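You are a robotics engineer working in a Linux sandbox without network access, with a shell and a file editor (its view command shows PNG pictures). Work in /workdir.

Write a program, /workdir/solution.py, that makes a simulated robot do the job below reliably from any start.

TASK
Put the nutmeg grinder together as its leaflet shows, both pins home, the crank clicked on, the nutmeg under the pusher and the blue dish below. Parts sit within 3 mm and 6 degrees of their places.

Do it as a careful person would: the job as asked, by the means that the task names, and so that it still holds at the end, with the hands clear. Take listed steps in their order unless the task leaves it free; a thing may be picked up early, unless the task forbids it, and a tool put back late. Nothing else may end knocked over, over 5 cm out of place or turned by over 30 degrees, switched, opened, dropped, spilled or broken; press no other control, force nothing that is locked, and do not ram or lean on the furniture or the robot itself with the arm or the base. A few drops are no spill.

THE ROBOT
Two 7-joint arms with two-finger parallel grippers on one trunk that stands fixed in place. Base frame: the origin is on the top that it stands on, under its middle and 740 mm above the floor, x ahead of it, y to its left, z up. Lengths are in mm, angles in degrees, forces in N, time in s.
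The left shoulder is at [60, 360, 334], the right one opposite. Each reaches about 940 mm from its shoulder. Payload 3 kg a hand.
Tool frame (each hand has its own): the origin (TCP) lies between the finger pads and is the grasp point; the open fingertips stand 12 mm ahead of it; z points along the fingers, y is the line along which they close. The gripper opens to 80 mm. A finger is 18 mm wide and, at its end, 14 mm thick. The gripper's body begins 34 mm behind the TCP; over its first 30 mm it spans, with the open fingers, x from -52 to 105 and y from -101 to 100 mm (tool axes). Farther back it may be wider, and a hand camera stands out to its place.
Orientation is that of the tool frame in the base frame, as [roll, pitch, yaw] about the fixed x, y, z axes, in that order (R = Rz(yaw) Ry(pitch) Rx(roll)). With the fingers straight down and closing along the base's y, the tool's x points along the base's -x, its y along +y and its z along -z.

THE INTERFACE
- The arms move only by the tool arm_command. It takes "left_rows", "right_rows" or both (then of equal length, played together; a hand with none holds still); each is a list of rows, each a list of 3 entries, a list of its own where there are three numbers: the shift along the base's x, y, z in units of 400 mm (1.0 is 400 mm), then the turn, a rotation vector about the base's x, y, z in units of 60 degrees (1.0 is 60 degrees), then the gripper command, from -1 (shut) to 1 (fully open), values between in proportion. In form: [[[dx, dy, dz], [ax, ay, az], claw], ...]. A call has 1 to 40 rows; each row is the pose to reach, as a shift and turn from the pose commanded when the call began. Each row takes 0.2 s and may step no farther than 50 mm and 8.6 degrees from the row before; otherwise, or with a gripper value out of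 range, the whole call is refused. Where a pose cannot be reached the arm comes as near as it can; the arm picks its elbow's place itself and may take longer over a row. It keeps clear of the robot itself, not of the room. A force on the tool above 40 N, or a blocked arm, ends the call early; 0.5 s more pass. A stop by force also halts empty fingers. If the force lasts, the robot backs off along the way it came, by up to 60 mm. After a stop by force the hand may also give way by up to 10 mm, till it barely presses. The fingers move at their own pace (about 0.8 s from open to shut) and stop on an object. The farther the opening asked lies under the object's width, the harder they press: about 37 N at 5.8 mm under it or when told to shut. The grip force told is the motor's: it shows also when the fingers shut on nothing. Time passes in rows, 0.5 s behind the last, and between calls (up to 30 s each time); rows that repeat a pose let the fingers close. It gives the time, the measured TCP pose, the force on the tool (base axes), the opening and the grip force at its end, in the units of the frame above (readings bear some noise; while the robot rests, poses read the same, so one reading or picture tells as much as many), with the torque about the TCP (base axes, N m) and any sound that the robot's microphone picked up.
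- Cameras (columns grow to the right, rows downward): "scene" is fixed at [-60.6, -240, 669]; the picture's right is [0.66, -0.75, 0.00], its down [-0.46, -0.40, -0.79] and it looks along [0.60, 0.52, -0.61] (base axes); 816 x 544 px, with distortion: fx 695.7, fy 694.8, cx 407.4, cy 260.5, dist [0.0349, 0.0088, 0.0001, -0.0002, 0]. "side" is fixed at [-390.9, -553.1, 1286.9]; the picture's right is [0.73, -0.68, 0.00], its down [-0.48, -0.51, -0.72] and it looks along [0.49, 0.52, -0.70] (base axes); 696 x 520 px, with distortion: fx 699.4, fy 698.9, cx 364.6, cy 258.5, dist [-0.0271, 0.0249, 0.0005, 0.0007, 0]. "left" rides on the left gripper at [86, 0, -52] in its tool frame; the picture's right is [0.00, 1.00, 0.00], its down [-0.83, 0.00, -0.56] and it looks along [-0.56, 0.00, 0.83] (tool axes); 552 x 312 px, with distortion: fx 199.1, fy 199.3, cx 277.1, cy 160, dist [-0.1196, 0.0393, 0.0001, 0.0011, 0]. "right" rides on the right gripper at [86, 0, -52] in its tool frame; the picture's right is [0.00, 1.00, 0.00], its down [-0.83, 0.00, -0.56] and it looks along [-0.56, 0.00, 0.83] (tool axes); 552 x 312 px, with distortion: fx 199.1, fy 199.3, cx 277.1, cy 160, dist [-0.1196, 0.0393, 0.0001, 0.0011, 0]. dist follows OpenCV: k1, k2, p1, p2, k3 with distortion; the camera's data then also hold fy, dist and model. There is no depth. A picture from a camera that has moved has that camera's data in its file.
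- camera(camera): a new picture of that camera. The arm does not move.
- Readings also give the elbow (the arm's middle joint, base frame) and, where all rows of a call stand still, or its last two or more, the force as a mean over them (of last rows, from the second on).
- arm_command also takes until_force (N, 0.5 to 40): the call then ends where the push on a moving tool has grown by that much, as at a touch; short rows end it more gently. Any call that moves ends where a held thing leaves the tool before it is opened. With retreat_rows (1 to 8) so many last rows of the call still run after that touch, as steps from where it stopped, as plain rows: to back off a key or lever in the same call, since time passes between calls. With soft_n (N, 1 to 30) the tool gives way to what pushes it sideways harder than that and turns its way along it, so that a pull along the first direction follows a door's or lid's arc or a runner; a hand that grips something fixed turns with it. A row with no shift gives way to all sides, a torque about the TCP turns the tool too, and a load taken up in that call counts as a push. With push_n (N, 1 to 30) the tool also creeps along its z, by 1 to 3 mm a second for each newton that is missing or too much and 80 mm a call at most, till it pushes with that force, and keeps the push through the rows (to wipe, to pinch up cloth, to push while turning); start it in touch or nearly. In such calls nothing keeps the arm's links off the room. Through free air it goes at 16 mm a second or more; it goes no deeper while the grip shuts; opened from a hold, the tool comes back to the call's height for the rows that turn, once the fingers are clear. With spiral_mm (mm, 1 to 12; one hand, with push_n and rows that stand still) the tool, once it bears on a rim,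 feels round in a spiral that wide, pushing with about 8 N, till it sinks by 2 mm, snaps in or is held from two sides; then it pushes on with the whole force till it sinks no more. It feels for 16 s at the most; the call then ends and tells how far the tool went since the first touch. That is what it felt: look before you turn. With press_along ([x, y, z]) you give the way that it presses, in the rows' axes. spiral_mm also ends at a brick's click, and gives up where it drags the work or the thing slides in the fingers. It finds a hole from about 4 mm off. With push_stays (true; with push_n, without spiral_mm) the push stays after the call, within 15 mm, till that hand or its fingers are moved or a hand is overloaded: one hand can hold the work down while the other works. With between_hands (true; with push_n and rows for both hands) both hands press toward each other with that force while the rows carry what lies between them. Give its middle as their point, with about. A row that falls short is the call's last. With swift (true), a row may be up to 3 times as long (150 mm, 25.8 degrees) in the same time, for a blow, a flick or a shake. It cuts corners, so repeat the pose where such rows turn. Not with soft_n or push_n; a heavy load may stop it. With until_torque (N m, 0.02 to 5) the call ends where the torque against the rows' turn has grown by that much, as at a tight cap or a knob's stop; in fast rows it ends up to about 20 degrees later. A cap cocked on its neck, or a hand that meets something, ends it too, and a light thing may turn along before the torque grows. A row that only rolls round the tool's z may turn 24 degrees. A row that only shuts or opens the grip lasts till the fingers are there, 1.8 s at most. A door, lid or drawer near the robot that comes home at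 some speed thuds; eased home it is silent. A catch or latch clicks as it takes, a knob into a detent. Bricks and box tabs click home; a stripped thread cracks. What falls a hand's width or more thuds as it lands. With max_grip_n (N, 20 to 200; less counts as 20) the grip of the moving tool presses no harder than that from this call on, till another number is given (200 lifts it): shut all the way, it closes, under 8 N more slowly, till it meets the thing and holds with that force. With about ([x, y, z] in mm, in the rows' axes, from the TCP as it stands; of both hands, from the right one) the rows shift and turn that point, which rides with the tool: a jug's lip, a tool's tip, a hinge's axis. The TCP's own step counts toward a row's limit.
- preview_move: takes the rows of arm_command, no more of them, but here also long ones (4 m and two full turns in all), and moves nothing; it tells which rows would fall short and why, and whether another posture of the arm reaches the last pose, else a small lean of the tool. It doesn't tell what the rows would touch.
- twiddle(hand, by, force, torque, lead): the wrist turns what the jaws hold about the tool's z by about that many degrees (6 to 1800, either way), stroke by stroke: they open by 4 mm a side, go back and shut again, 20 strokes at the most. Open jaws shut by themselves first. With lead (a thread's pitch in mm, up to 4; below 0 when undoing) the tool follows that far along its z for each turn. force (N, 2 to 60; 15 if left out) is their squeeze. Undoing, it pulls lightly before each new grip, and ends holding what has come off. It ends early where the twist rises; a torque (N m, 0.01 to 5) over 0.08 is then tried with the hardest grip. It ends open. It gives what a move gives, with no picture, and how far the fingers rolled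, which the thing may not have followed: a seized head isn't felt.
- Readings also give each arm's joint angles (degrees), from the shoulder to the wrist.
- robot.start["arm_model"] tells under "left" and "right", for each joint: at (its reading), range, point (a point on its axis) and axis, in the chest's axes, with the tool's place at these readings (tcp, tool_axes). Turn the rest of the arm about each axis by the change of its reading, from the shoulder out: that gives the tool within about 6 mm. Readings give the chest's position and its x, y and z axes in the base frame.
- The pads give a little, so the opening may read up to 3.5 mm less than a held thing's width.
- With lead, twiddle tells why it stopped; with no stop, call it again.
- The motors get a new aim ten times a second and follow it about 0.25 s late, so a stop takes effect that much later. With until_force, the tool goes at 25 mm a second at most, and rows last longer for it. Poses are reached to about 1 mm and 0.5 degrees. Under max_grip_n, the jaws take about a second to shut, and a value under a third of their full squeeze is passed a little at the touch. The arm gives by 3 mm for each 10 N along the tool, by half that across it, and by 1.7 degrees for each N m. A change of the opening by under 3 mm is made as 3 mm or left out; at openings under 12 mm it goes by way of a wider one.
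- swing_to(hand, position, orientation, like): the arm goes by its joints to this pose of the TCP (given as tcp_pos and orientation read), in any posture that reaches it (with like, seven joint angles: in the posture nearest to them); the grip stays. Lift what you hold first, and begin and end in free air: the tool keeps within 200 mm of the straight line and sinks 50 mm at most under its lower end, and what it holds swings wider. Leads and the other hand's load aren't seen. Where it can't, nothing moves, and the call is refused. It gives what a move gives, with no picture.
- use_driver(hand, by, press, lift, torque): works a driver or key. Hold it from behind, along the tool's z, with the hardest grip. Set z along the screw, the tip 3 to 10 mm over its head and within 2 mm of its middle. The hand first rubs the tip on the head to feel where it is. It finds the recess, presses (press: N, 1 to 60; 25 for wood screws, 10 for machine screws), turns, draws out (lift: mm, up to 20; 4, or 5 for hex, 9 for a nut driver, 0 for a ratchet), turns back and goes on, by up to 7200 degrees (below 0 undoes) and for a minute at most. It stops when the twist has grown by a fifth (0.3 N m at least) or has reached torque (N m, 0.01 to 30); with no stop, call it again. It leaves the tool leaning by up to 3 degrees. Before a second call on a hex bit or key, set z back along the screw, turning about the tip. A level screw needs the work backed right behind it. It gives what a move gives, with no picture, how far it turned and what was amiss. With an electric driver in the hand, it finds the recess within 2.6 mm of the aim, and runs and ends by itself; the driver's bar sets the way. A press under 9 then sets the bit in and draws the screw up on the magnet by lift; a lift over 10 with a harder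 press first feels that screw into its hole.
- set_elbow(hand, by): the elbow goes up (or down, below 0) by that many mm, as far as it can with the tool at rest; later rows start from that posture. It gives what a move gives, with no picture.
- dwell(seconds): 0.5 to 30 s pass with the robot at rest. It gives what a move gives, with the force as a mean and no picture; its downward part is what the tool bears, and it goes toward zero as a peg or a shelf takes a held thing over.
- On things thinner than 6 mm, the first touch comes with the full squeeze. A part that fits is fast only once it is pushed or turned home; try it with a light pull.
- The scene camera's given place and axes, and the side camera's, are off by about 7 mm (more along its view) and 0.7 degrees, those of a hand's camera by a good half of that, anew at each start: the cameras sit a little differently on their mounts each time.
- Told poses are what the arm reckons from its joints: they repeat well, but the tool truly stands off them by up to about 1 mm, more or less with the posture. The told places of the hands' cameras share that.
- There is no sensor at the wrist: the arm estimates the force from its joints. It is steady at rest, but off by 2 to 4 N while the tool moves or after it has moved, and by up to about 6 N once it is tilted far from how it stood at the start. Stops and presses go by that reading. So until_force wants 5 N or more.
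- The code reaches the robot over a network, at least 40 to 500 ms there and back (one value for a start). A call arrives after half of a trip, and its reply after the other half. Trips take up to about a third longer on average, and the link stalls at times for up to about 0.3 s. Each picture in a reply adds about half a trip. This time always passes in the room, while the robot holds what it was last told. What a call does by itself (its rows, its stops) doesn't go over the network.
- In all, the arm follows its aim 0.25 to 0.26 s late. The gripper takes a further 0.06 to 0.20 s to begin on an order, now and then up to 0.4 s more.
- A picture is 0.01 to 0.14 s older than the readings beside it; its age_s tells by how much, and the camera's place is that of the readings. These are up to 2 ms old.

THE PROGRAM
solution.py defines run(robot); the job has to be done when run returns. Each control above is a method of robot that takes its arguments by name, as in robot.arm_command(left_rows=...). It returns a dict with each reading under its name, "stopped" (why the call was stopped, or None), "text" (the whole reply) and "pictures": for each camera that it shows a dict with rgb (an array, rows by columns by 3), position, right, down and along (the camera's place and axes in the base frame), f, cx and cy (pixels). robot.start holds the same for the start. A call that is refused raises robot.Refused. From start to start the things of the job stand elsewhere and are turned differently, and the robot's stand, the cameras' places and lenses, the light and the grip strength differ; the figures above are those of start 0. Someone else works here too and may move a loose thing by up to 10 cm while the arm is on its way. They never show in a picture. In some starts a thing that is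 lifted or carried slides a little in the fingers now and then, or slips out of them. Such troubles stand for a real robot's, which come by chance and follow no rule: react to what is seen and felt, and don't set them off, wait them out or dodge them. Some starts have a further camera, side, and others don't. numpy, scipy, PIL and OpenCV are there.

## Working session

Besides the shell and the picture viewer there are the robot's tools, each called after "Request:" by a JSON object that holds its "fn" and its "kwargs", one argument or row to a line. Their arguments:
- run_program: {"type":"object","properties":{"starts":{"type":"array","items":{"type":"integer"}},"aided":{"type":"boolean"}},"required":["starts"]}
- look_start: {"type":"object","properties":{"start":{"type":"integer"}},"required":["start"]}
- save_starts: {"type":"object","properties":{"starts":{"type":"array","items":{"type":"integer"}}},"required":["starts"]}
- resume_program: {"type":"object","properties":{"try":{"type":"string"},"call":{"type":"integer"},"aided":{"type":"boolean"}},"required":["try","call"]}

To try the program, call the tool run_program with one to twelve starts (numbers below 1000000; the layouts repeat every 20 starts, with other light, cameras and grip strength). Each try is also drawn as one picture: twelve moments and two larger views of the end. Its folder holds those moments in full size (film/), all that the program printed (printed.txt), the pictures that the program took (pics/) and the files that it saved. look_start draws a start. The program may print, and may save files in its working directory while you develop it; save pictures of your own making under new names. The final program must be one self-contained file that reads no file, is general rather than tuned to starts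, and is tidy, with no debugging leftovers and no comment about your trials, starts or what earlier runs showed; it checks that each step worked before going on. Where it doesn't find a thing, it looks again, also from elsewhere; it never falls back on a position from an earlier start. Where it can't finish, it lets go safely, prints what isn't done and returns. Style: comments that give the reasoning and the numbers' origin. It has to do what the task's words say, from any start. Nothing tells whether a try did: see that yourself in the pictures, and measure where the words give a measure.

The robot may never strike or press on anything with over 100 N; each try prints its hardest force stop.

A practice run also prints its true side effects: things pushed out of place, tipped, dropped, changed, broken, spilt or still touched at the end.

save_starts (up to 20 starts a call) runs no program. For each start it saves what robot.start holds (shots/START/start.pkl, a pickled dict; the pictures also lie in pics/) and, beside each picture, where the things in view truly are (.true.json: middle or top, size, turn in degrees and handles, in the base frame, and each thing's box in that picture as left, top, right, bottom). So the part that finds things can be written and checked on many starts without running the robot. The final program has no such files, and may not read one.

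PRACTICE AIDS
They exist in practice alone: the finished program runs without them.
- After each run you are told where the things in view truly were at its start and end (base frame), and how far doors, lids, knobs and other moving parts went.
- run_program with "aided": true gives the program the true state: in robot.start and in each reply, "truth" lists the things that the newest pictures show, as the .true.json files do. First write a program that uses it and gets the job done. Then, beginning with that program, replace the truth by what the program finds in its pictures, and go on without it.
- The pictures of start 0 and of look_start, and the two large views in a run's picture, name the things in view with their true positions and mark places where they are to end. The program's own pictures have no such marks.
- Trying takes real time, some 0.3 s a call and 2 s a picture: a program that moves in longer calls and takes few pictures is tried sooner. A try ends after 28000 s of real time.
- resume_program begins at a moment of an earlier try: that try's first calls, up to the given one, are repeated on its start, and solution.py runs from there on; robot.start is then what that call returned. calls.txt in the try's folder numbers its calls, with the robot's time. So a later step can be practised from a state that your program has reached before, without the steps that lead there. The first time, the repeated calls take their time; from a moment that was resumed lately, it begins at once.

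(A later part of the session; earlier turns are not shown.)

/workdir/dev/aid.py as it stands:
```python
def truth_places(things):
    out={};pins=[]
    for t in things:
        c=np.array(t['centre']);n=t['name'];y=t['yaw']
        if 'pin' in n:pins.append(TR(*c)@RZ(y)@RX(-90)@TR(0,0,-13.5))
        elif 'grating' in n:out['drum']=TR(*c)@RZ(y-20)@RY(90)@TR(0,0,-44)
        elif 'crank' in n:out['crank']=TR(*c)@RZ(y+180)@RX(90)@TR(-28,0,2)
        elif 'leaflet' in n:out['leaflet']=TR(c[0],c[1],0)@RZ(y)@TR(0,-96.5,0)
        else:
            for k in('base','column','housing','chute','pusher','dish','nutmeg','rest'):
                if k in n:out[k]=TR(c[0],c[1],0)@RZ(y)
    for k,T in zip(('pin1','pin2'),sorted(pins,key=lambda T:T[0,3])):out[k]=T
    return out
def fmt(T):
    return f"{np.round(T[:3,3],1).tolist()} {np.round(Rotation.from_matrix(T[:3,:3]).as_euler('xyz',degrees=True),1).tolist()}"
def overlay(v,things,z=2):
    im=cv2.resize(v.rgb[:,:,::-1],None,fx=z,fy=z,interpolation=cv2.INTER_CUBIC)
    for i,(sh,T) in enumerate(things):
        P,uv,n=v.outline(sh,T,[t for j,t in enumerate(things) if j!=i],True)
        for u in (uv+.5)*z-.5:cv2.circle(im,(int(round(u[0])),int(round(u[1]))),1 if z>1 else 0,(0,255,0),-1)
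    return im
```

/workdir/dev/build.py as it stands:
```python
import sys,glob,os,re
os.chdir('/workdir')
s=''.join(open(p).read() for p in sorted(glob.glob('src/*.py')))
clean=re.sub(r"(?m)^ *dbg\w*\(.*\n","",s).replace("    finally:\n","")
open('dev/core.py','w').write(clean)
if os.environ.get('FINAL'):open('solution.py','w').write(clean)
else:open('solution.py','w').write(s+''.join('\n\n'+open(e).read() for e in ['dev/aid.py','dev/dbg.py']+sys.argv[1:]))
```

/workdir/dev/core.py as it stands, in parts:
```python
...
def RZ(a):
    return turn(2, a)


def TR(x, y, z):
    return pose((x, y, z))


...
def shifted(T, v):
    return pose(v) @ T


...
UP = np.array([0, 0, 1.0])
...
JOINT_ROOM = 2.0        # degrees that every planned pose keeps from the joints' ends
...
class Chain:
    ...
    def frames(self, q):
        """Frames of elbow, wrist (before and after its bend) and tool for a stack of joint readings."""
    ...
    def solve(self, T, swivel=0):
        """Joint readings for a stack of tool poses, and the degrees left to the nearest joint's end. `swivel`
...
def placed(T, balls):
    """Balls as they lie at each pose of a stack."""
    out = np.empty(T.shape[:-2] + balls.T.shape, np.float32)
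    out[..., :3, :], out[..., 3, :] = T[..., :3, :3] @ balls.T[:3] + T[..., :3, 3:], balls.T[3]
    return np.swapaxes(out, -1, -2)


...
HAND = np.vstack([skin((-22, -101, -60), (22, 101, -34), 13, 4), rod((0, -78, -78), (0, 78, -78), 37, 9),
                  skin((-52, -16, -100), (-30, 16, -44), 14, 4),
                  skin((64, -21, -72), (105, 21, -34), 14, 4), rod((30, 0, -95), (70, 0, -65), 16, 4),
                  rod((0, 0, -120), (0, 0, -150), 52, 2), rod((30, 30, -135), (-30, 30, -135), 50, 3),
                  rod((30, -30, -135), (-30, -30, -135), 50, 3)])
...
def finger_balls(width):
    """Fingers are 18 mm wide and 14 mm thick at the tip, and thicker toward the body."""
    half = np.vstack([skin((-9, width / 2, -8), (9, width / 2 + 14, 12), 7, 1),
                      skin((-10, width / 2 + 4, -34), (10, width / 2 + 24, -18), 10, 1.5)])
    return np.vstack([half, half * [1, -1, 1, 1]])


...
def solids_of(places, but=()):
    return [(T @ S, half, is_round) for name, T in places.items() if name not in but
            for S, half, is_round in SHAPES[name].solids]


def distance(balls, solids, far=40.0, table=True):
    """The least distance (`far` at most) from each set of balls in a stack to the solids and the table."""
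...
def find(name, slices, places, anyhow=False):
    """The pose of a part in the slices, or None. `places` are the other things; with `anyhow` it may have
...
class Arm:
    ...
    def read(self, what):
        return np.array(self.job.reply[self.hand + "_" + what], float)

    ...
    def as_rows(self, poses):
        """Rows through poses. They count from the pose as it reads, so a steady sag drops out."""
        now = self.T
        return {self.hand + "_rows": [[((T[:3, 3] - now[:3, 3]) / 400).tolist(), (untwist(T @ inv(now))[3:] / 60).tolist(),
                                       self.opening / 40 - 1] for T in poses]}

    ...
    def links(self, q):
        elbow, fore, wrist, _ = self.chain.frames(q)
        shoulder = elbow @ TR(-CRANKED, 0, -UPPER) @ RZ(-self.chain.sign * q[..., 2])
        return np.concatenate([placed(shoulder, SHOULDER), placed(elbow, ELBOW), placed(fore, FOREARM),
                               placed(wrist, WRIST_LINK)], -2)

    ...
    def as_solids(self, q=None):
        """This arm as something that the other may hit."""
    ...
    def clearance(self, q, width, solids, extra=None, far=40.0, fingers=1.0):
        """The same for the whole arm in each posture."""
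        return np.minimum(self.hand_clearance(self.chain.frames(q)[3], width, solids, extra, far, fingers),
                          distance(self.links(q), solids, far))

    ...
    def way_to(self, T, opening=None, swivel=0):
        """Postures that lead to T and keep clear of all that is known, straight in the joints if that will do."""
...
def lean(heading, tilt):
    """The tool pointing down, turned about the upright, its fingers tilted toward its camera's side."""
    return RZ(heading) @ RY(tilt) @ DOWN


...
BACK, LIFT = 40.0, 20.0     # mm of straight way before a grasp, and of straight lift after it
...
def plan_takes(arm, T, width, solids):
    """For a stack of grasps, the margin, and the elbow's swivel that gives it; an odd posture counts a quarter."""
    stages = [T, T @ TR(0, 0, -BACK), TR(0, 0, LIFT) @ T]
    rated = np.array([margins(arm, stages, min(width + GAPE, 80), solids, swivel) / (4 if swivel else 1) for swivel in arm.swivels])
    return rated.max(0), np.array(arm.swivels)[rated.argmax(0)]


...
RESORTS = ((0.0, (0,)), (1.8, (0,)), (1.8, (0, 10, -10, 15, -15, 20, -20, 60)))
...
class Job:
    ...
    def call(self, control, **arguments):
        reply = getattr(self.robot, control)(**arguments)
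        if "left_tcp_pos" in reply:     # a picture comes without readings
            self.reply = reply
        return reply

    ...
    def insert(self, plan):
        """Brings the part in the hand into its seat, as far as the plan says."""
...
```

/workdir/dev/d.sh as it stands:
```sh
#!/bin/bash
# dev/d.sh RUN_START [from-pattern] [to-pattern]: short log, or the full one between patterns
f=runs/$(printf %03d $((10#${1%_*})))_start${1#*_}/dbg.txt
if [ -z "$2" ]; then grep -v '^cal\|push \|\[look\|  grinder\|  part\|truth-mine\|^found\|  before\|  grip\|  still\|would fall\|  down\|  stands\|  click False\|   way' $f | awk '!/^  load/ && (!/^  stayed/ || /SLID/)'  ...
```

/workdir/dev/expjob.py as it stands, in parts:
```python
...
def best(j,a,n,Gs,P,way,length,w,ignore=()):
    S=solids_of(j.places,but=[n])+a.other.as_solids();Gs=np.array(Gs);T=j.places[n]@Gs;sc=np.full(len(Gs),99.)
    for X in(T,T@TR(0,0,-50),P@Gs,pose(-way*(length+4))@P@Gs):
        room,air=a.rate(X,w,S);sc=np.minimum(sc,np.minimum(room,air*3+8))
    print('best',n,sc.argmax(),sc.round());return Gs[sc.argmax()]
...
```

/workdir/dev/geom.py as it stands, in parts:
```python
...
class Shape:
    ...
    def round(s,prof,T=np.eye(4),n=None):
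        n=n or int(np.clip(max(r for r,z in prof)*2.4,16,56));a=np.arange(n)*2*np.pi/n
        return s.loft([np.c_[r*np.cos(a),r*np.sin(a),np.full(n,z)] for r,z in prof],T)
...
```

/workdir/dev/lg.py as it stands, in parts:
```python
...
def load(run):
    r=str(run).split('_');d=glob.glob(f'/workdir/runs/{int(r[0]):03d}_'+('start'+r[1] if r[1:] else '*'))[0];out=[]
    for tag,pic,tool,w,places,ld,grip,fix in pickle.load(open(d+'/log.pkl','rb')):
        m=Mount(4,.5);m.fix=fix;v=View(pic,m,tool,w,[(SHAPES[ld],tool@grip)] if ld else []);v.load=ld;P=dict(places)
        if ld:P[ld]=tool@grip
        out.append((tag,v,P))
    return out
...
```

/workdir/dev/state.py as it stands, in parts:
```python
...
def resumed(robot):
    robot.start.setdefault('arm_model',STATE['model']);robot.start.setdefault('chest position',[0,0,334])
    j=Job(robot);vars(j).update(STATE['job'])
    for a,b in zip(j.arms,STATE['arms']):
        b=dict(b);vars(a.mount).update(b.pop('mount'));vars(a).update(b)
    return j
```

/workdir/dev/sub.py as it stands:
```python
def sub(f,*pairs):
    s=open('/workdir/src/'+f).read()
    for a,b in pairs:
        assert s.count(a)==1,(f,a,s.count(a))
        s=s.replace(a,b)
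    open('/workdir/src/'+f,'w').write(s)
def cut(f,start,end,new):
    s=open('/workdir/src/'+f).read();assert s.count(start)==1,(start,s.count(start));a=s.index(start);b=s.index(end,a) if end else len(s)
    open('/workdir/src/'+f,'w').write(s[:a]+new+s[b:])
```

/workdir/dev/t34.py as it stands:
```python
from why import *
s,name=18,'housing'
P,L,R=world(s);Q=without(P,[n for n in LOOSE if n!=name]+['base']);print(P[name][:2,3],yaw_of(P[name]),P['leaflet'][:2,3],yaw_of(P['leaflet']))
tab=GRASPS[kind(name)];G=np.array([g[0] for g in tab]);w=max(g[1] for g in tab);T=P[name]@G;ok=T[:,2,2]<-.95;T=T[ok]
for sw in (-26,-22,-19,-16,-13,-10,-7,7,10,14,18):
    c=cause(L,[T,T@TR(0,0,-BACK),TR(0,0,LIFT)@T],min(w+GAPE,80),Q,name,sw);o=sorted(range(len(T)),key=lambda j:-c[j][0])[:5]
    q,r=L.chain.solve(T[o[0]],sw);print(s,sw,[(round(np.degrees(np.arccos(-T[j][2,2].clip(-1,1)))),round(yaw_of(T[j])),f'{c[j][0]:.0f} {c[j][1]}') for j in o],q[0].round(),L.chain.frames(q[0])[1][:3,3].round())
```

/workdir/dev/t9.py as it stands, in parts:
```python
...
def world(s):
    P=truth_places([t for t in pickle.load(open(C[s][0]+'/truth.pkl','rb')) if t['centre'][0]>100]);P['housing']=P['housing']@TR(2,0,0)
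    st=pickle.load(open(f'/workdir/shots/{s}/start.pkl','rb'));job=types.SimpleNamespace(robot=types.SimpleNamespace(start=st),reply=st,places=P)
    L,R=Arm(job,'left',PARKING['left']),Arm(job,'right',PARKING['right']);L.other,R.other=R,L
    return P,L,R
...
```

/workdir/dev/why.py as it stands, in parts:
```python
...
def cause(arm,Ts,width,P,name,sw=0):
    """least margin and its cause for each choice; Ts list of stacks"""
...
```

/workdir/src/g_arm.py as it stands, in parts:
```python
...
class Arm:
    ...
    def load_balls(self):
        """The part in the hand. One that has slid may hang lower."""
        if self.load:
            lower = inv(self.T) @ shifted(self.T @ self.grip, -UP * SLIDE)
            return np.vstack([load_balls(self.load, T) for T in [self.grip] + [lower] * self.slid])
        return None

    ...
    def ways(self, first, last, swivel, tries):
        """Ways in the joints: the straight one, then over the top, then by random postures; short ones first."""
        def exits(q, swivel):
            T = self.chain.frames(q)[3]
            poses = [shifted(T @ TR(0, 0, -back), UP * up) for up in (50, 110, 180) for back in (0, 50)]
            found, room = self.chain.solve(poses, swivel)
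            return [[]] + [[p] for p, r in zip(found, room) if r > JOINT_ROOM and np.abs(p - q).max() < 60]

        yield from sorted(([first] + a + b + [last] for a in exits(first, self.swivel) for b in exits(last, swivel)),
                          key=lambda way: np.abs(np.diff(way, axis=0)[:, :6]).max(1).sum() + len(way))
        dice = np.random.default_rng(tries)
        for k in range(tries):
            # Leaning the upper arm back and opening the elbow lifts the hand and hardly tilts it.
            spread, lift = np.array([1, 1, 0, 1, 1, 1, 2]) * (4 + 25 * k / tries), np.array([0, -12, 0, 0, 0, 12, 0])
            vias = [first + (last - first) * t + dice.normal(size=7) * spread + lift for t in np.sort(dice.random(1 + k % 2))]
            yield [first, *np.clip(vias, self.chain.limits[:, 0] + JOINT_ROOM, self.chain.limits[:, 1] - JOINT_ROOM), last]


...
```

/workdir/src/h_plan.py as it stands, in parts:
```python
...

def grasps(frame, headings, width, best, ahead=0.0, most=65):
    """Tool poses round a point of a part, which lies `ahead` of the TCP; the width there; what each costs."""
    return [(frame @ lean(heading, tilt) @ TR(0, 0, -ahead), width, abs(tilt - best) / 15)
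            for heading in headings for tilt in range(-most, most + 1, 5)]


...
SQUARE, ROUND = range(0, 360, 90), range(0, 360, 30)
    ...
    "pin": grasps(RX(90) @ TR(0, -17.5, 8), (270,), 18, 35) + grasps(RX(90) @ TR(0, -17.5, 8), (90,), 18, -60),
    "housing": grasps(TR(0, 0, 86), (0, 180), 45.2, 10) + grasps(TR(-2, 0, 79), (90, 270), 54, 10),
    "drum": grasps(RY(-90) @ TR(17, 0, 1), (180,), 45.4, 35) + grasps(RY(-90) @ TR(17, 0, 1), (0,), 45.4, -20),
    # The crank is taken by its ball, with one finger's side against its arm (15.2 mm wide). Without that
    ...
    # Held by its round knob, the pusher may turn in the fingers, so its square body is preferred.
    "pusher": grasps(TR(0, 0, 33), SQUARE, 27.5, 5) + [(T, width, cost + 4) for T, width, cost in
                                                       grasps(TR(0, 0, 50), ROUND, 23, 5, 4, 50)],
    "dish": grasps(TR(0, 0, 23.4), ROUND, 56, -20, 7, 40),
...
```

Request:
{"fn": "run_program", "kwargs": {
  "starts": [8,18],
  "aided": true
}}

```text
start 8: the program ran to its end; ended at 1191 s after 745 calls; force stops 0; side effects: none; picture: runs/047_start8/film.png
truly, at the start (base frame, mm): iron grinder base middle [445.0, 473.0, 20.0], turned -7.0 degrees; square column middle [187.0, 469.0, 40.0], turned -9.0 degrees; lock pin middle [431.0, 242.0, 19.0], turned 1.0 degrees; grinder housing middle [282.0, 468.0, 47.0], turned 119.0 degrees; lock pin middle [481.0, 243.0, 19.0], turned 1.0 degrees; grating drum middle [556.0, 258.0, 39.0], turned -159.0 degrees; feed chute middle [578.0, 431.0, 21.0], turned -79.0 degrees; round nutmeg middle [339.0, 247.0, 11.0], turned 112.0 degrees; wooden pusher middle [600.0, 515.0, 30.0], turned -53.0 degrees; blue catch dish middle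 [705.0, 342.0, 12.0], turned -61.0 degrees; red grinder crank middle [231.0, 331.0, 14.0], turned -57.0 degrees; grinder leaflet middle [426.0, 673.0, 133.0], turned -3.0 degrees; drum rest middle [496.0, 257.0, 11.0], turned 1.0 degrees
truly, at the end (base frame, mm): iron grinder base middle [445.0, 473.0, 20.0], turned -7.0 degrees; square column middle [411.0, 477.0, 56.0], turned 173.0 degrees; lock pin middle [410.0, 468.0, 29.0], turned -8.0 degrees; grinder housing middle [409.0, 477.0, 119.0], turned -7.0 degrees; lock pin middle [410.0, 468.0, 83.0], turned -6.0 degrees; grating drum middle [409.0, 477.0, 124.0], turned 83.0 degrees; feed chute middle [411.0, 477.0, 175.0], turned -97.0 degrees; round nutmeg middle [412.0, 478.0, 157.0], turned 44.0 degrees; wooden pusher middle [410.0, 476.0, 198.0], turned 83.0 degrees; blue catch dish middle [478.0, 468.0, 23.0], turned 171.0 degrees; red grinder crank middle [358.0, 485.0, 96.0], turned -94.0 degrees
housing: not where it was: housing
crank: the hand has no room to bring the crank in

start 18: the program ran to its end; ended at 472 s after 190 calls; force stops 0; side effects: none; picture: runs/047_start18/film.png
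truly, at the start (base frame, mm): iron grinder base middle [346.0, 347.0, 20.0], turned 81.0 degrees; square column middle [215.0, 260.0, 40.0], turned 153.0 degrees; lock pin middle [407.0, 148.0, 19.0], turned -2.0 degrees; grinder housing middle [159.0, 521.0, 47.0], turned -39.0 degrees; lock pin middle [457.0, 146.0, 19.0], turned -2.0 degrees; grating drum middle [532.0, 158.0, 39.0], turned -162.0 degrees; feed chute middle [517.0, 374.0, 21.0], turned 159.0 degrees; round nutmeg middle [540.0, 319.0, 11.0], turned -42.0 degrees; wooden pusher middle [458.0, 330.0, 30.0], turned -71.0 degrees; blue catch dish middle [619.0, 404.0, 12.0], turned 125.0 degrees; red grinder crank middle [301.0, 149.0, 14.0], turned -84.0 degrees; grinder leaflet middle [438.0, 581.0, 133.0], turned 0.0 degrees; drum rest middle [472.0, 160.0, 11.0], turned -2.0 degrees
truly, at the end (base frame, mm): iron grinder base middle [346.0, 348.0, 20.0], turned 15.0 degrees; square column middle [215.0, 260.0, 40.0], turned 153.0 degrees; lock pin middle [407.0, 148.0, 19.0], turned -2.0 degrees; grinder housing middle [159.0, 521.0, 47.0], turned -39.0 degrees; lock pin middle [457.0, 146.0, 19.0], turned -2.0 degrees; grating drum middle [532.0, 158.0, 39.0], turned -162.0 degrees; feed chute middle [517.0, 374.0, 21.0], turned 159.0 degrees; round nutmeg middle [540.0, 319.0, 11.0], turned -42.0 degrees; wooden pusher middle [458.0, 330.0, 30.0], turned -71.0 degrees; blue catch dish middle [619.0, 404.0, 12.0], turned 125.0 degrees; red grinder crank middle [301.0, 149.0, 14.0], turned -84.0 degrees; grinder leaflet middle [438.0, 581.0, 133.0], turned 0.0 degrees; drum rest middle [472.0, 160.0, 11.0], turned -2.0 degrees
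making room: the hands have no room for it
making room: the hands have no room for it
making room: the hands have no room for it
making room: the hands have no room for it
making room: the hands have no room for it
making room: the hands have no room for it
making room: the hands have no room for it
making room: the hands have no room for it
Not finished: making room failed 8 times
```

```bash
cd /workdir; dev/d.sh 47_8 | cut -c1-900 | sed -n '1,24p' | cut -c1-1000; echo; dev/d.sh 47_18 | cut -c1-300 | head -8; grep found runs/047_start18/dbg.txt | head -2
```

```text
take housing left 7.3 0
take column left 3.8 0
take crank left 0.8 0 |  swing [ 17.   3.   0. 156. -99.  43. -27.] [-1.  0.  1.  0.  0.  0. -0.] [0.8 0.5] 250.0 |  swing [ 21. -11.  -0. 162. -86.  44. -40.] [-3.  0.  4.  0. -0. -0.  1.] [0.7 0.3] 251.3 |  swing [ 17.  -9.   3. 162. -71.  40. -34.] [ 1.  0. -1.  0. -0.  0.  0.] [0.3 0.1] 252.5 |  swing [ 13.  -7.   6. 162. -56.  37. -27.] [-1.  0.  1. -0.  1.  0. -0.] [0.4 0.4] 253.8 |  swing [  9.  -6.   9. 162. -41.  33. -21.] [ 4. -0. -4.  0. -1.  0.  1.] [0.2 0.1] 255.0 |  swing [  4.  -4.  12. 162. -26.  29. -15.] [ 8.  0. -8. -0. -1.  0.  0.] [0.5 0.3] 256.2 |  swing [  0.  -2.  15. 162. -11.  25.  -8.] [ 12.   0. -12.  -0.  -1.   0.   1.] [0.3 0.3] 257.5 |  swing [ -4.   0.  18. 162.   4.  21.  -2.] [ 16.   0. -16.   0.   1.  -0.  -0.] [0.5 0.2] 258.8 |  swing [ -8.   2.  21. 162.  19.  17.   4.] [ 1. -0. -1.  0.  0. -0. -0.] [0.4 0.2] 260.3 |  swing [-12.   4.  24. 162.  34.  
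take column left 4.1 0 | peck 0 True -0.0 | seen column 0.61 [0.1 0.4 0.6] 354.0
done column [0.1 0.4 0.6] 354.0
take pin1 left 5.6 0 | peck 0 True 0.4 | seen pin1 0.57 [-0.1  0.1  0.6] 398.0 | pushed left 0.2 6.7 from 2 | seen pin1 0.53 [-0.1  0.1  0.9] 419.8
done pin1 [-0.1  0.1  0.9] 419.8
take housing left 8.0 0
MISSED housing 292 0.16
TROUBLE housing not where it was: housing 238
refound housing [612.1, 360.7, 0.3] [0.0, -0.0, -86.4] was [550.6, 348.3, 0.0] [-0.0, -0.0, -89.8]
take housing left 8.0 0 | peck 0 True -0.5 | seen housing 0.55 [-0.7  0.2  0.4] 502.3
done housing [-0.7  0.2  0.4] 502.3
take pin2 left 5.6 8 | peck 0 False 0.1 | seen pin2 0.54 [8.3 0.3 0.8] 550.2 | pushed left 4.9 8.9 from 10.3 | seen pin2 0.28 [-0.  0.  0.] 592.1 | seen pin2 0.46 [0.  0.2 2.1] 595.6
done pin2 [0.  0.2 2.1] 595.6
take drum left 8.0 19 | peck 0 False -0.1 | seen drum 0.61 [18.9  0.1  0.3] 646.3 | pushed left 6.8 1.3 from 20.9 | seen drum 0.54 [1.2 0.1 0.4] 702.1
done drum [1.2 0.1 0.4] 702.1
take crank right 4.4 0
TROUBLE crank the hand has no room to bring the crank in 481
take crank right 3.4 0 | peck 0 False 0.3 |  # 559 heard: snap | click 10.1 | seen crank 0.51 [ 1.1  0.8 14.4] 922.9 | seen crank 0.34 [1.6 0.8 0.8] 947.9 | seen crank 0.46 [-0.2  0.5  0.5] 962.8
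done crank [-0.2  0.5  0.5] 962.8
take chute left 8.0 0 | peck 0 True 11.5 | corner None [ 0.2 -0.3 -5.3  0.2  0.3 -0. ] | peck 1 True 0.6 | seen chute 0.65 [0.1 0.8 0.5] 1024.8
done chute [0.1 0.8 0.5] 1024.8


take base right 8.0 0 | barred left [159.3, 521.2, 79.0] [180.0, -0.0, -129.6]
TROUBLE making room the hands have no room for it 71
TROUBLE making room the hands have no room for it 89
TROUBLE making room the hands have no room for it 106
TROUBLE making room the hands have no room for it 123
TROUBLE making room the hands have no room for it 138
TROUBLE making room the hands have no room for it 155
found {'base': ([346.0, 347.0], 81), 'dish': ([619.0, 404.0], 0), 'chute': ([516.0, 373.0], 70), 'leaflet': ([438.0, 484.0], 0), 'crank': ([304.0, 121.0], 96), 'housing': ([161.0, 520.0], -40), 'pin1': ([405.0, 134.0], -1), 'pin2': ([455.0, 132.0], -2), 'drum': ([575.0, 155.0], 173), 'column': ([214.0, 260.0], 153), 'pusher': ([458.0, 329.0], 19), 'nutmeg': ([540.0, 318.0], 0), 'rest': ([471.0, 159.0], -2)}
```

```bash
cd /workdir; grep -n "barred" -B3 runs/047_start18/dbg.txt | head -8 | cut -c1-600; sed -n '68,72p' runs/047_start18/calls.txt | cut -c1-200; python3 dev/res.py 47_18 69; cat > dev/e.py <<'E'
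def run(robot):
    j=resumed(robot);a=j.left
    H=j.places['housing'];print(fmt(a.T))
    G=H@TR(-2,0,79)
    def pv(T,tag):
        first, last = a.chain.solve([a.T, T])[0]
        t=j.call("preview_move", **a.as_rows([shifted(T,UP*200),T]))["text"]
        q=[a.chain.solve(T,s) for s in (10,-10,15,-15,20,-20)];b=max(q,key=lambda x:x[1][0])
        print(tag,fmt(T),b[1].round(),'|',t[t.find('row 2'):][:330].replace('\n',' '))
    for h in (90,270):
        for out in (0,10,20,30):
            pv(G@TR(0,out,0)@lean(h,0),f'h{h} out{out}')
    for h in (0,180):pv(H@TR(0,0,86)@lean(h,0),f'h{h}')
    for y in (-20,20):pv(G@lean(90+y,0),f'90y{y}');pv(G@lean(270+y,0),f'270y{y}')
E
python3 dev/build.py dev/state.py dev/e.py
```

```text
32-  [look 14 call 67 t 174]
33-  stands [ 0.5  1.   0.   0.   0.  -0.3] 0.62
34-   # 71 left hand would fall short: row 7 (row 7: joint 4 at its end (1 is at the shoulder); short by 102.0 mm and 8.0 degrees; no clear posture reaches the last pose from here; it does with the tool turned b
35:  barred left [159.3, 521.2, 79.0] [180.0, -0.0, -129.6]
68 185.9 s arm_command
69 188.7 s arm_command
70 190.1 s set_elbow
71 190.3 s preview_move
72 195.8 s arm_command
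```

Request:
{"fn": "resume_program", "kwargs": {
  "try": "047_start18",
  "call": 69,
  "aided": true
}}

```text
start 18: the program ran to its end; ended at 193 s after 14 calls; force stops 0; side effects: none; picture: runs/048_start18/film.png
truly, at the start (base frame, mm): iron grinder base middle [346.0, 347.0, 20.0], turned 81.0 degrees; square column middle [215.0, 260.0, 40.0], turned 153.0 degrees; lock pin middle [407.0, 148.0, 19.0], turned -2.0 degrees; grinder housing middle [159.0, 521.0, 47.0], turned -39.0 degrees; lock pin middle [457.0, 146.0, 19.0], turned -2.0 degrees; grating drum middle [532.0, 158.0, 39.0], turned -162.0 degrees; feed chute middle [517.0, 374.0, 21.0], turned 159.0 degrees; round nutmeg middle [540.0, 319.0, 11.0], turned -42.0 degrees; wooden pusher middle [458.0, 330.0, 30.0], turned -71.0 degrees; blue catch dish middle [619.0, 404.0, 12.0], turned 125.0 degrees; red grinder crank middle [301.0, 149.0, 14.0], turned -84.0 degrees; grinder leaflet middle [438.0, 581.0, 133.0], turned 0.0 degrees; drum rest middle [472.0, 160.0, 11.0], turned -2.0 degrees
truly, at the end (base frame, mm): iron grinder base middle [346.0, 348.0, 20.0], turned 15.0 degrees; square column middle [215.0, 260.0, 40.0], turned 153.0 degrees; lock pin middle [407.0, 148.0, 19.0], turned -2.0 degrees; grinder housing middle [159.0, 521.0, 47.0], turned -39.0 degrees; lock pin middle [457.0, 146.0, 19.0], turned -2.0 degrees; grating drum middle [532.0, 158.0, 39.0], turned -162.0 degrees; feed chute middle [517.0, 374.0, 21.0], turned 159.0 degrees; round nutmeg middle [540.0, 319.0, 11.0], turned -42.0 degrees; wooden pusher middle [458.0, 330.0, 30.0], turned -71.0 degrees; blue catch dish middle [619.0, 404.0, 12.0], turned 125.0 degrees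; red grinder crank middle [301.0, 149.0, 14.0], turned -84.0 degrees
[600.4, 399.3, 639.6] [-139.9, 0.3, -89.9]
h90 out0 [159.3, 521.2, 79.0] [180.0, -0.0, -129.6] [7.] | )
h90 out10 [165.7, 528.9, 79.0] [180.0, -0.0, -129.6] [9.] | row 2 (row 2: joint 2, 4 at its end (1 is at the shoulder); short by 197.0 mm and 0.0 degrees; no clear posture reaches the last pose from here; it does with the tool turned by [-10.0, -12.0, 0.0] degrees about the base axes)
h90 out20 [172.0, 536.6, 79.0] [180.0, -0.0, -129.6] [12.] | row 2 (row 2: joint 2, 4 at its end (1 is at the shoulder); short by 181.0 mm and 0.0 degrees; another posture of the arm reaches the last pose)
h90 out30 [178.4, 544.3, 79.0] [180.0, -0.0, -129.6] [14.] | row 2 (row 2: joint 2, 4 at its end (1 is at the shoulder); short by 168.0 mm and 0.0 degrees; another posture of the arm reaches the last pose)
h270 out0 [159.3, 521.2, 79.0] [-180.0, 0.0, 50.4] [7.] | )
h270 out10 [165.7, 528.9, 79.0] [-180.0, 0.0, 50.4] [9.] | )
h270 out20 [172.0, 536.6, 79.0] [-180.0, 0.0, 50.4] [12.] | )
h270 out30 [178.4, 544.3, 79.0] [-180.0, 0.0, 50.4] [14.] | )
h0 [160.8, 519.9, 86.0] [-180.0, -0.0, 140.4] [8.] | )
h180 [160.8, 519.9, 86.0] [180.0, 0.0, -39.6] [8.] | )
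90y-20 [159.3, 521.2, 79.0] [180.0, -0.0, -149.6] [7.] | )
270y-20 [159.3, 521.2, 79.0] [-180.0, 0.0, 30.4] [7.] | )
90y20 [159.3, 521.2, 79.0] [180.0, -0.0, -109.6] [7.] | )
270y20 [159.3, 521.2, 79.0] [-180.0, 0.0, 70.4] [7.] | )
```

```bash
cd /workdir; sed -i "s/t\[t.find('row 2'):\]\[:330\].replace('\\\\n',' ')/t[t.rfind('degrees;')+8:][:130].replace('\\\\n',' ')/" dev/e.py; grep -n "print(tag" dev/e.py; python3 - <<'E'
s=open('/workdir/dev/e.py').read()
s=s.replace("for out in (0,10,20,30):","for out in (0,6,12,16):")
open('/workdir/dev/e.py','w').write(s)
E
python3 dev/build.py dev/state.py dev/e.py
```

```text
9:        print(tag,fmt(T),b[1].round(),'|',t[t.rfind('degrees;')+8:][:130].replace('\n',' '))
```

Request:
{"fn": "resume_program", "kwargs": {
  "try": "047_start18",
  "call": 69
}}

```text
start 18: the program ran to its end; ended at 193 s after 14 calls; force stops 0; side effects: none; picture: runs/049_start18/film.png
truly, at the start (base frame, mm): iron grinder base middle [346.0, 347.0, 20.0], turned 81.0 degrees; square column middle [215.0, 260.0, 40.0], turned 153.0 degrees; lock pin middle [407.0, 148.0, 19.0], turned -2.0 degrees; grinder housing middle [159.0, 521.0, 47.0], turned -39.0 degrees; lock pin middle [457.0, 146.0, 19.0], turned -2.0 degrees; grating drum middle [532.0, 158.0, 39.0], turned -162.0 degrees; feed chute middle [517.0, 374.0, 21.0], turned 159.0 degrees; round nutmeg middle [540.0, 319.0, 11.0], turned -42.0 degrees; wooden pusher middle [458.0, 330.0, 30.0], turned -71.0 degrees; blue catch dish middle [619.0, 404.0, 12.0], turned 125.0 degrees; red grinder crank middle [301.0, 149.0, 14.0], turned -84.0 degrees; grinder leaflet middle [438.0, 581.0, 133.0], turned 0.0 degrees; drum rest middle [472.0,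 160.0, 11.0], turned -2.0 degrees
truly, at the end (base frame, mm): iron grinder base middle [346.0, 348.0, 20.0], turned 15.0 degrees; square column middle [215.0, 260.0, 40.0], turned 153.0 degrees; lock pin middle [407.0, 148.0, 19.0], turned -2.0 degrees; grinder housing middle [159.0, 521.0, 47.0], turned -39.0 degrees; lock pin middle [457.0, 146.0, 19.0], turned -2.0 degrees; grating drum middle [532.0, 158.0, 39.0], turned -162.0 degrees; feed chute middle [517.0, 374.0, 21.0], turned 159.0 degrees; round nutmeg middle [540.0, 319.0, 11.0], turned -42.0 degrees; wooden pusher middle [458.0, 330.0, 30.0], turned -71.0 degrees; blue catch dish middle [619.0, 404.0, 12.0], turned 125.0 degrees; red grinder crank middle [301.0, 149.0, 14.0], turned -84.0 degrees
[600.4, 399.3, 639.6] [-139.9, 0.3, -89.9]
h90 out0 [159.3, 521.2, 79.0] [180.0, -0.0, -129.6] [7.] |  no clear posture reaches the last pose from here; it does with the tool turned by [-15.0, -1.0, 0.0] degrees about the base axes)
h90 out6 [163.1, 525.8, 79.0] [180.0, -0.0, -129.6] [9.] |  no clear posture reaches the last pose from here; it does with the tool turned by [-15.0, -1.0, 0.0] degrees about the base axes)
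h90 out12 [166.9, 530.4, 79.0] [180.0, -0.0, -129.6] [10.] |  no clear posture reaches the last pose from here; it does with the tool turned by [-10.0, -12.0, 0.0] degrees about the base axes
h90 out16 [169.5, 533.5, 79.0] [180.0, -0.0, -129.6] [11.] |  another posture of the arm reaches the last pose)
h270 out0 [159.3, 521.2, 79.0] [-180.0, 0.0, 50.4] [7.] |  another posture of the arm reaches the last pose)
h270 out6 [163.1, 525.8, 79.0] [-180.0, 0.0, 50.4] [9.] |  another posture of the arm reaches the last pose)
h270 out12 [166.9, 530.4, 79.0] [-180.0, 0.0, 50.4] [10.] |  another posture of the arm reaches the last pose)
h270 out16 [169.5, 533.5, 79.0] [-180.0, 0.0, 50.4] [11.] |  another posture of the arm reaches the last pose)
h0 [160.8, 519.9, 86.0] [-180.0, -0.0, 140.4] [8.] |  no clear posture reaches the last pose from here; it does with the tool turned by [-12.0, 10.0, 0.0] degrees about the base axes)
h180 [160.8, 519.9, 86.0] [180.0, 0.0, -39.6] [8.] |  no clear posture reaches the last pose from here; it does with the tool turned by [-15.0, -1.0, 0.0] degrees about the base axes)
90y-20 [159.3, 521.2, 79.0] [180.0, -0.0, -149.6] [7.] |  another posture of the arm reaches the last pose)
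270y-20 [159.3, 521.2, 79.0] [-180.0, 0.0, 30.4] [7.] |  another posture of the arm reaches the last pose)
90y20 [159.3, 521.2, 79.0] [180.0, -0.0, -109.6] [7.] |  no clear posture reaches the last pose from here; it does with the tool turned by [-14.0, -6.0, 0.0] degrees about the base axes)
270y20 [159.3, 521.2, 79.0] [-180.0, 0.0, 70.4] [7.] |  another posture of the arm reaches the last pose)
```

```bash
cd /workdir; python3 - <<'E'
import sys; sys.path.insert(0,'/workdir/dev')
from sub import *
sub('h_plan.py',
("""    "housing": grasps(TR(0, 0, 86), (0, 180), 45.2, 10) + grasps(TR(-2, 0, 79), (90, 270), 54, 10),
""","""    # The housing is taken by its collar or by its ends; where room is short, by one side of its ends.
    "housing": (grasps(TR(0, 0, 86), (0, 180), 45.2, 10) + grasps(TR(-2, 0, 79), (90, 270), 54, 10)
                + [grasp for y in (19, -19) for grasp in grasps(TR(-2, y, 71), (90, 270), 54, 0, most=15, cost=5)]),
"""),
("def grasps(frame, headings, width, best, ahead=0.0, most=65):","def grasps(frame, headings, width, best, ahead=0.0, most=65, cost=0):"),
("width, abs(tilt - best) / 15)","width, cost + abs(tilt - best) / 15)"),
("""grasps(TR(0, 0, 33), SQUARE, 27.5, 5) + [(T, width, cost + 4) for T, width, cost in
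                                                       grasps(TR(0, 0, 50), ROUND, 23, 5, 4, 50)],""","grasps(TR(0, 0, 33), SQUARE, 27.5, 5) + grasps(TR(0, 0, 50), ROUND, 23, 5, 4, 50, cost=4),"),
)
E
python3 dev/build.py; cd dev; export OMP_NUM_THREADS=1 OPENBLAS_NUM_THREADS=1; sed -i 's/for sw in (-26.*/for sw in (-20,-15,-10,10,15,20,60):/; s/T\[j\]\[2,2\].clip(-1,1)))),round(yaw_of(T\[j\]))/T[j][2,2].clip(-1,1)))),round(yaw_of(T[j])),T[j][:3,3].round().tolist()/; s/\[:5\]/[:3]/' t34.py; python3 t34.py
```

```text
[160.55429192 519.74135922] -39.0 [438.  484.5] 0.0
18 -20 [(0, -129, [171.0, 536.0, 71.0], '2 q4'), (0, -129, [159.0, 521.0, 79.0], '-1 q4'), (0, 51, [147.0, 506.0, 71.0], '-7 q4')] [  59.  -20.  -99.  170.  110.  -21. -100.] [248. 493. 278.]
18 -15 [(0, -129, [159.0, 521.0, 79.0], '1 H-ped'), (0, -129, [171.0, 536.0, 71.0], '-7 L-leaflet'), (5, -129, [171.0, 536.0, 71.0], '-7 q4')] [  51.  -15.  -90.  171.  122.  -17. -112.] [243. 495. 286.]
18 -10 [(5, -129, [171.0, 536.0, 71.0], '-6 q4'), (0, 51, [147.0, 506.0, 71.0], '-7 H-leaflet'), (0, -129, [159.0, 521.0, 79.0], '-8 L-leaflet')] [ -7. -10. -82. 178. -99.   6.  61.] [ 73. 537. 273.]
18 10 [(5, -129, [171.0, 536.0, 71.0], '-7 q4'), (0, 51, [147.0, 506.0, 71.0], '-7 H-leaflet'), (10, -129, [171.0, 536.0, 71.0], '-10 q4')] [  75.   10. -102.  179.   99.    8.  -75.] [211. 451. 275.]
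18 15 [(5, -129, [171.0, 536.0, 71.0], '-7 q4'), (0, 51, [147.0, 506.0, 71.0], '-7 H-leaflet'), (15, -129, [159.0, 521.0, 79.0], '-11 q4')] [ 72.  14. -98. 179.  99.  12. -73.] [208. 449. 275.]
18 20 [(0, -129, [159.0, 521.0, 79.0], '-6 L-wall'), (0, 51, [147.0, 506.0, 71.0], '-7 q4'), (5, -129, [171.0, 536.0, 71.0], '-8 q4')] [  15.   20.  -93.  173. -112.  -21.   86.] [ 87. 572. 286.]
18 60 [(5, -129, [171.0, 536.0, 71.0], '-8 q4'), (10, -129, [159.0, 521.0, 79.0], '-9 q4'), (15, -129, [147.0, 506.0, 71.0], '-9 q4')] [ 68.  57. -83. 178.  90.  59. -56.] [208. 466. 282.]
```

Request:
{"fn": "run_program", "kwargs": {
  "starts": [18],
  "aided": true
}}

```text
start 18: the program ran to its end; ended at 479 s after 201 calls; force stops 0; side effects: none; picture: runs/050_start18/film.png
truly, at the start (base frame, mm): iron grinder base middle [346.0, 347.0, 20.0], turned 81.0 degrees; square column middle [215.0, 260.0, 40.0], turned 153.0 degrees; lock pin middle [407.0, 148.0, 19.0], turned -2.0 degrees; grinder housing middle [159.0, 521.0, 47.0], turned -39.0 degrees; lock pin middle [457.0, 146.0, 19.0], turned -2.0 degrees; grating drum middle [532.0, 158.0, 39.0], turned -162.0 degrees; feed chute middle [517.0, 374.0, 21.0], turned 159.0 degrees; round nutmeg middle [540.0, 319.0, 11.0], turned -42.0 degrees; wooden pusher middle [458.0, 330.0, 30.0], turned -71.0 degrees; blue catch dish middle [619.0, 404.0, 12.0], turned 125.0 degrees; red grinder crank middle [301.0, 149.0, 14.0], turned -84.0 degrees; grinder leaflet middle [438.0, 581.0, 133.0], turned 0.0 degrees; drum rest middle [472.0, 160.0, 11.0], turned -2.0 degrees
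truly, at the end (base frame, mm): iron grinder base middle [346.0, 347.0, 20.0], turned 15.0 degrees; square column middle [215.0, 260.0, 40.0], turned 153.0 degrees; lock pin middle [407.0, 148.0, 19.0], turned -2.0 degrees; grinder housing middle [159.0, 521.0, 47.0], turned -39.0 degrees; lock pin middle [457.0, 146.0, 19.0], turned -2.0 degrees; grating drum middle [532.0, 158.0, 39.0], turned -162.0 degrees; feed chute middle [517.0, 374.0, 21.0], turned 159.0 degrees; round nutmeg middle [540.0, 319.0, 11.0], turned -42.0 degrees; wooden pusher middle [458.0, 330.0, 30.0], turned -71.0 degrees; blue catch dish middle [619.0, 404.0, 12.0], turned 125.0 degrees; red grinder crank middle [301.0, 149.0, 14.0], turned -84.0 degrees; grinder leaflet middle [438.0, 581.0, 133.0], turned 0.0 degrees; drum rest middle [472.0, 160.0, 11.0], turned -2.0 degrees
making room: the left arm finds no clear way
making room: the hands have no room for it
making room: the hands have no room for it
making room: the hands have no room for it
making room: the hands have no room for it
making room: the hands have no room for it
making room: the hands have no room for it
making room: the hands have no room for it
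Not finished: making room failed 8 times
```

```bash
cd /workdir; dev/d.sh 50_18 | sed 's/ |  swing[^|]*|  swing[^|]*|  swing/ | sw/g' | cut -c1-1100 | head -8; grep "  grip" runs/050_start18/dbg.txt | head -3
```

```text
take base right 8.0 0 | barred left [159.0, 521.0, 79.0] [180.0, -0.0, -129.5]
take housing left 1.0 0
TROUBLE making room the left arm finds no clear way 73
TROUBLE making room the hands have no room for it 93
TROUBLE making room the hands have no room for it 109
TROUBLE making room the hands have no room for it 129
TROUBLE making room the hands have no room for it 147
  grip 44.0 [-1.2 -1.4  2.1] [ 64.5  55.2   4.7  79.5 -12.7  44.8 -94.9]
```

```bash
cd /workdir/dev; export OMP_NUM_THREADS=1 OPENBLAS_NUM_THREADS=1; cat > t35.py <<'E'
from why import *
import time
S=pickle.load(open('/workdir/runs/050_start18/states.pkl','rb'));x=S[73]
P,L,R=world(18);P.clear();P.update(x['job']['places']);L.daring=1.8;L.swivels=RESORTS[-1][1]
def setq(a,q):
    T=a.chain.frames(np.array(q,float))[3];r=L.job.reply;r[a.hand+'_joint angles']=q;r[a.hand+'_tcp_pos']=T[:3,3];r[a.hand+'_orientation']=Rotation.from_matrix(T[:3,:3]).as_euler('xyz',degrees=True)
setq(L,x['q'][0]);setq(R,x['q'][1]);print(fmt(L.T),fmt(R.T))
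T=P['housing']@TR(-2,19,71)@lean(90,0);so=solids_of(P,but=['housing'])
m,sw=plan_takes(L,T[None],54,so);print(m,sw);sw=sw[0]
for up in (0,40,90,150,220,300):
    q,r=L.chain.solve(shifted(T,UP*up),sw);print(up,q[0].round(),r.round(),L.clearance(q,74,solids_of(P)).round(1),cause(L,[shifted(T,UP*up)[None]],74,P,'x',sw))
t=time.time();w=L.way_to(T@TR(0,0,-BACK),74,sw);print(w is not None and len(w),time.time()-t)
if w is not None:print(np.c_[w,L.chain.frames(w)[3][:,:3,3],L.clearance(w,74,solids_of(P))][::-6][::-1].round())
E
python3 t35.py
```

```text
[599.8, 399.2, 640.3] [-140.1, -0.1, -90.0] [460.1, -260.3, 319.8] [179.9, 0.1, -179.9]
[1.04826803] [-20]
0 [  59.  -20.  -99.  170.  110.  -21. -101.] [4.] [3.6] [(np.float64(2.3930721248619307), 'q4')]
40 [  37.  -20.  -80.  165.  131.  -27. -126.] [6.] [6.2] [(np.float64(4.008779625213137), 'q6')]
90 [  15.  -23.  -59.  162.  144.  -36. -141.] [-3.] [7.3] [(np.float64(-4.639789434282811), 'q6')]
150 [-47. -68. -17. 184. -18.  64.   5.] [-10.] [19.6] [(np.float64(-12.182665737607635), 'q4')]
220 [-45. -72. -12. 175. -12.  77.   4.] [-1.] [19.6] [(np.float64(-3.3378514700693813), 'q4')]
300 [-44. -71.  -9. 163.  -9.  87.   4.] [11.] [20.1] [(np.float64(8.663666258979589), 'q4')]
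False 0.5423810482025146
```

```bash
cd /workdir/dev; export OMP_NUM_THREADS=1 OPENBLAS_NUM_THREADS=1; cat > t36.py <<'E'
exec(open('t35.py').read().split('for up in')[0])
so=solids_of(P)+R.as_solids();first=L.chain.solve(L.T)[0][0];last=L.chain.solve(T@TR(0,0,-BACK),sw)[0][0]
def prof(way):
    q=np.vstack([np.linspace(a,b,int(np.abs(b-a).max()/2.5)+2)[1:] for a,b in zip(way,way[1:])]);return q,L.clearance(q,74,so,None,30)
q,c=prof([first,last]);print(np.c_[q,L.chain.frames(q)[3][:,:3,3],c][::-5].round())
dice=np.random.default_rng(0);lim=L.chain.limits
for spread in (10,20,30):
  ok=0;best=(-99,None)
  for k in range(600):
    vias=[np.clip(first+(last-first)*t+dice.normal(size=7)*spread,lim[:,0]+2,lim[:,1]-2) for t in np.sort(dice.random(1+k%2))**.5]
    q,c=prof([first,*vias,last]);m=c.min();ok+=m>3
    if m>best[0]:best=(m,vias)
  print(spread,ok,round(best[0],1),np.round(best[1]))
E
python3 t36.py
```

```text
[599.8, 399.2, 640.3] [-140.1, -0.1, -90.0] [460.1, -260.3, 319.8] [179.9, 0.1, -179.9]
[1.04826803] [-20]
[[  37.  -20.  -80.  165.  131.  -27. -126.  171.  536.  111.    6.]
 [  35.  -20.  -75.  162.  124.  -22. -113.  221.  577.  122.  -26.]
 [  32.  -21.  -70.  159.  116.  -18. -101.  273.  611.  144.  -50.]
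 [  30.  -21.  -65.  156.  109.  -13.  -88.  326.  637.  174.  -61.]
 [  27.  -21.  -61.  152.  101.   -8.  -76.  378.  654.  212.  -56.]
 [  25.  -21.  -56.  149.   93.   -4.  -63.  427.  661.  255.  -45.]
 [  22.  -21.  -51.  146.   86.    1.  -51.  471.  659.  301.  -48.]
 [  20.  -21.  -46.  143.   78.    5.  -39.  509.  649.  349.  -46.]
 [  17.  -21.  -42.  140.   71.   10.  -26.  542.  630.  395.  -37.]
 [  15.  -21.  -37.  137.   63.   15.  -14.  568.  606.  439.  -22.]
 [  12.  -21.  -32.  133.   56.   19.   -1.  587.  578.  479.   -1.]
 [  10.  -21.  -28.  130.   48.   24.   11.  600.  547.  515.   23.]
 [   7.  -22.  -23.  127.   40.   29.   24.  609.  516.  545.   30.]
 [   5.  -22.  -18.  124.   33.   33.   36.  612.  485.  571.   30.]
 [   2.  -22.  -13.  121.   25.   38.   49.  612.  458.  592.   30.]
 [  -0.  -22.   -9.  117.   18.   42.   61.  610.  433.  611.   30.]
 [  -3.  -22.   -4.  114.   10.   47.   74.  605.  413.  627.   30.]]
10 0 2.1 [[  32.  -26.  -50.  163.  142.  -31. -114.]]
20 1 4.1 [[  43.  -19.  -44.  153.  112.  -11. -108.]
 [  31.  -85.  -40.  172.  123.  -31. -107.]]
30 2 3.7 [[ 12. -33. -13. 167. 147. -16. -68.]]
```

```bash
cd /workdir; python3 - <<'E'
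import sys; sys.path.insert(0,'/workdir/dev')
from sub import *
sub('g_arm.py',
("""            poses = [shifted(T @ TR(0, 0, -back), UP * up) for up in (50, 110, 180) for back in (0, 50)]
""","""            poses = [shifted(T @ TR(0, 0, -back), UP * up) for up in (50, 110, 180) for back in (0, 50)]
"""),
("""            return [[]] + [[p] for p, r in zip(found, room) if r > JOINT_ROOM and np.abs(p - q).max() < 60]
""","""            lifts = [[]] + [[p] for p, r in zip(found, room) if r > JOINT_ROOM and np.abs(p - q).max() < 60]
            # From a corner close to its foot, the arm may first have to swing round that as it is.
            return lifts + [way + [[q, *way][-1] + a * np.eye(7)[0]] for way in lifts for a in (50, 75, -50) if swivel]
"""),
("[first] + a + b + [last]","[first] + a + b[::-1] + [last]"))
E
python3 dev/build.py; cd dev; export OMP_NUM_THREADS=1 OPENBLAS_NUM_THREADS=1; cat >> t35.py <<'E'
q=L.chain.solve(shifted(T,UP*20),sw)[0][0];setq(L,q);L.swivel=sw;L.load='housing';L.grip=inv(T)@P['housing'];L.job.reply['left_width']=54.
G=TR(491,250,37)@RZ(90)@inv(L.grip);w=L.way_to(G);print('back',w is not None and len(w))
if w is not None:print(np.c_[w,L.chain.frames(w)[3][:,:3,3],L.clearance(w,54,solids_of(P,but=['housing']),L.load_balls())][::-6][::-1].round())
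E
python3 t35.py | tail -n +9
```

```text
False 0.6135716438293457
back False
```

```bash
cd /workdir/dev; export OMP_NUM_THREADS=1 OPENBLAS_NUM_THREADS=1; cat > t36.py <<'E'
exec(open('t35.py').read().split('for up in')[0])
so=solids_of(P)+R.as_solids();first=L.chain.solve(L.T)[0][0];last=L.chain.solve(T@TR(0,0,-BACK),sw)[0][0]
def prof(way):
    q=np.vstack([np.linspace(a,b,int(np.abs(b-a).max()/2.5)+2)[1:] for a,b in zip(way,way[1:])]);return q,L.clearance(q,74,so,None,30)
q,c=prof([last,last+[75,0,0,0,0,0,0],first]);Ts=L.chain.frames(q)[3]
for i in list(range(0,12,2))+list(range(12,len(q),7)):
    g={k:min(distance(placed(Ts[i][None],np.vstack([HAND,finger_balls(74)])),solids_of({k:v}))[0],distance(L.links(q[i][None]),solids_of({k:v}))[0]) for k,v in P.items()};k=min(g,key=g.get)
    print(q[i].round(),Ts[i,:3,3].round(),c[i].round(1),k,round(g[k],1))
E
python3 t36.py
```

```text
[599.8, 399.2, 640.3] [-140.1, -0.1, -90.0] [460.1, -260.3, 319.8] [179.9, 0.1, -179.9]
[1.04826803] [-20]
[  40.  -20.  -80.  165.  131.  -27. -126.] [178. 531. 111.] 5.6 leaflet 5.6
[  45.  -20.  -80.  165.  131.  -27. -126.] [192. 520. 111.] 3.0 leaflet 3.0
[  49.  -20.  -80.  165.  131.  -27. -126.] [205. 508. 111.] 5.0 housing 5.0
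[  54.  -20.  -80.  165.  131.  -27. -126.] [217. 496. 111.] 5.0 housing 5.0
[  59.  -20.  -80.  165.  131.  -27. -126.] [228. 482. 111.] 6.0 housing 6.0
[  64.  -20.  -80.  165.  131.  -27. -126.] [238. 467. 111.] 3.6 leaflet 3.6
[  69.  -20.  -80.  165.  131.  -27. -126.] [246. 452. 111.] 4.9 leaflet 4.9
[  86.  -20.  -80.  165.  131.  -27. -126.] [265. 393. 111.] 19.5 base 40.0
[ 103.  -20.  -80.  165.  131.  -27. -126.] [266. 332. 111.] 19.5 column 27.4
[ 108.  -20.  -77.  163.  127.  -24. -118.] [294. 287. 117.] 30.0 base 40.0
[  98.  -21.  -70.  159.  116.  -18. -101.] [376. 266. 144.] 30.0 base 40.0
[ 89. -21. -64. 154. 106. -11. -83.] [451. 254. 189.] 30.0 base 40.0
[ 79. -21. -57. 150.  95.  -5. -66.] [514. 251. 246.] 30.0 base 40.0
[ 69. -21. -50. 145.  84.   2. -49.] [563. 254. 311.] 30.0 base 40.0
[ 59. -21. -44. 141.  74.   8. -31.] [597. 261. 377.] 30.0 base 40.0
[ 49. -21. -37. 137.  63.  15. -14.] [617. 272. 439.] 30.0 base 40.0
[ 40. -21. -30. 132.  53.  21.   4.] [626. 286. 494.] 30.0 base 40.0
[ 30. -21. -24. 128.  42.  28.  21.] [628. 302. 539.] 30.0 base 40.0
[ 20. -22. -17. 123.  31.  34.  39.] [624. 322. 575.] 30.0 base 40.0
[ 10. -22. -10. 119.  21.  41.  56.] [617. 347. 604.] 30.0 base 40.0
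[  1. -22.  -4. 114.  10.  47.  74.] [607. 379. 627.] 30.0 base 40.0
```

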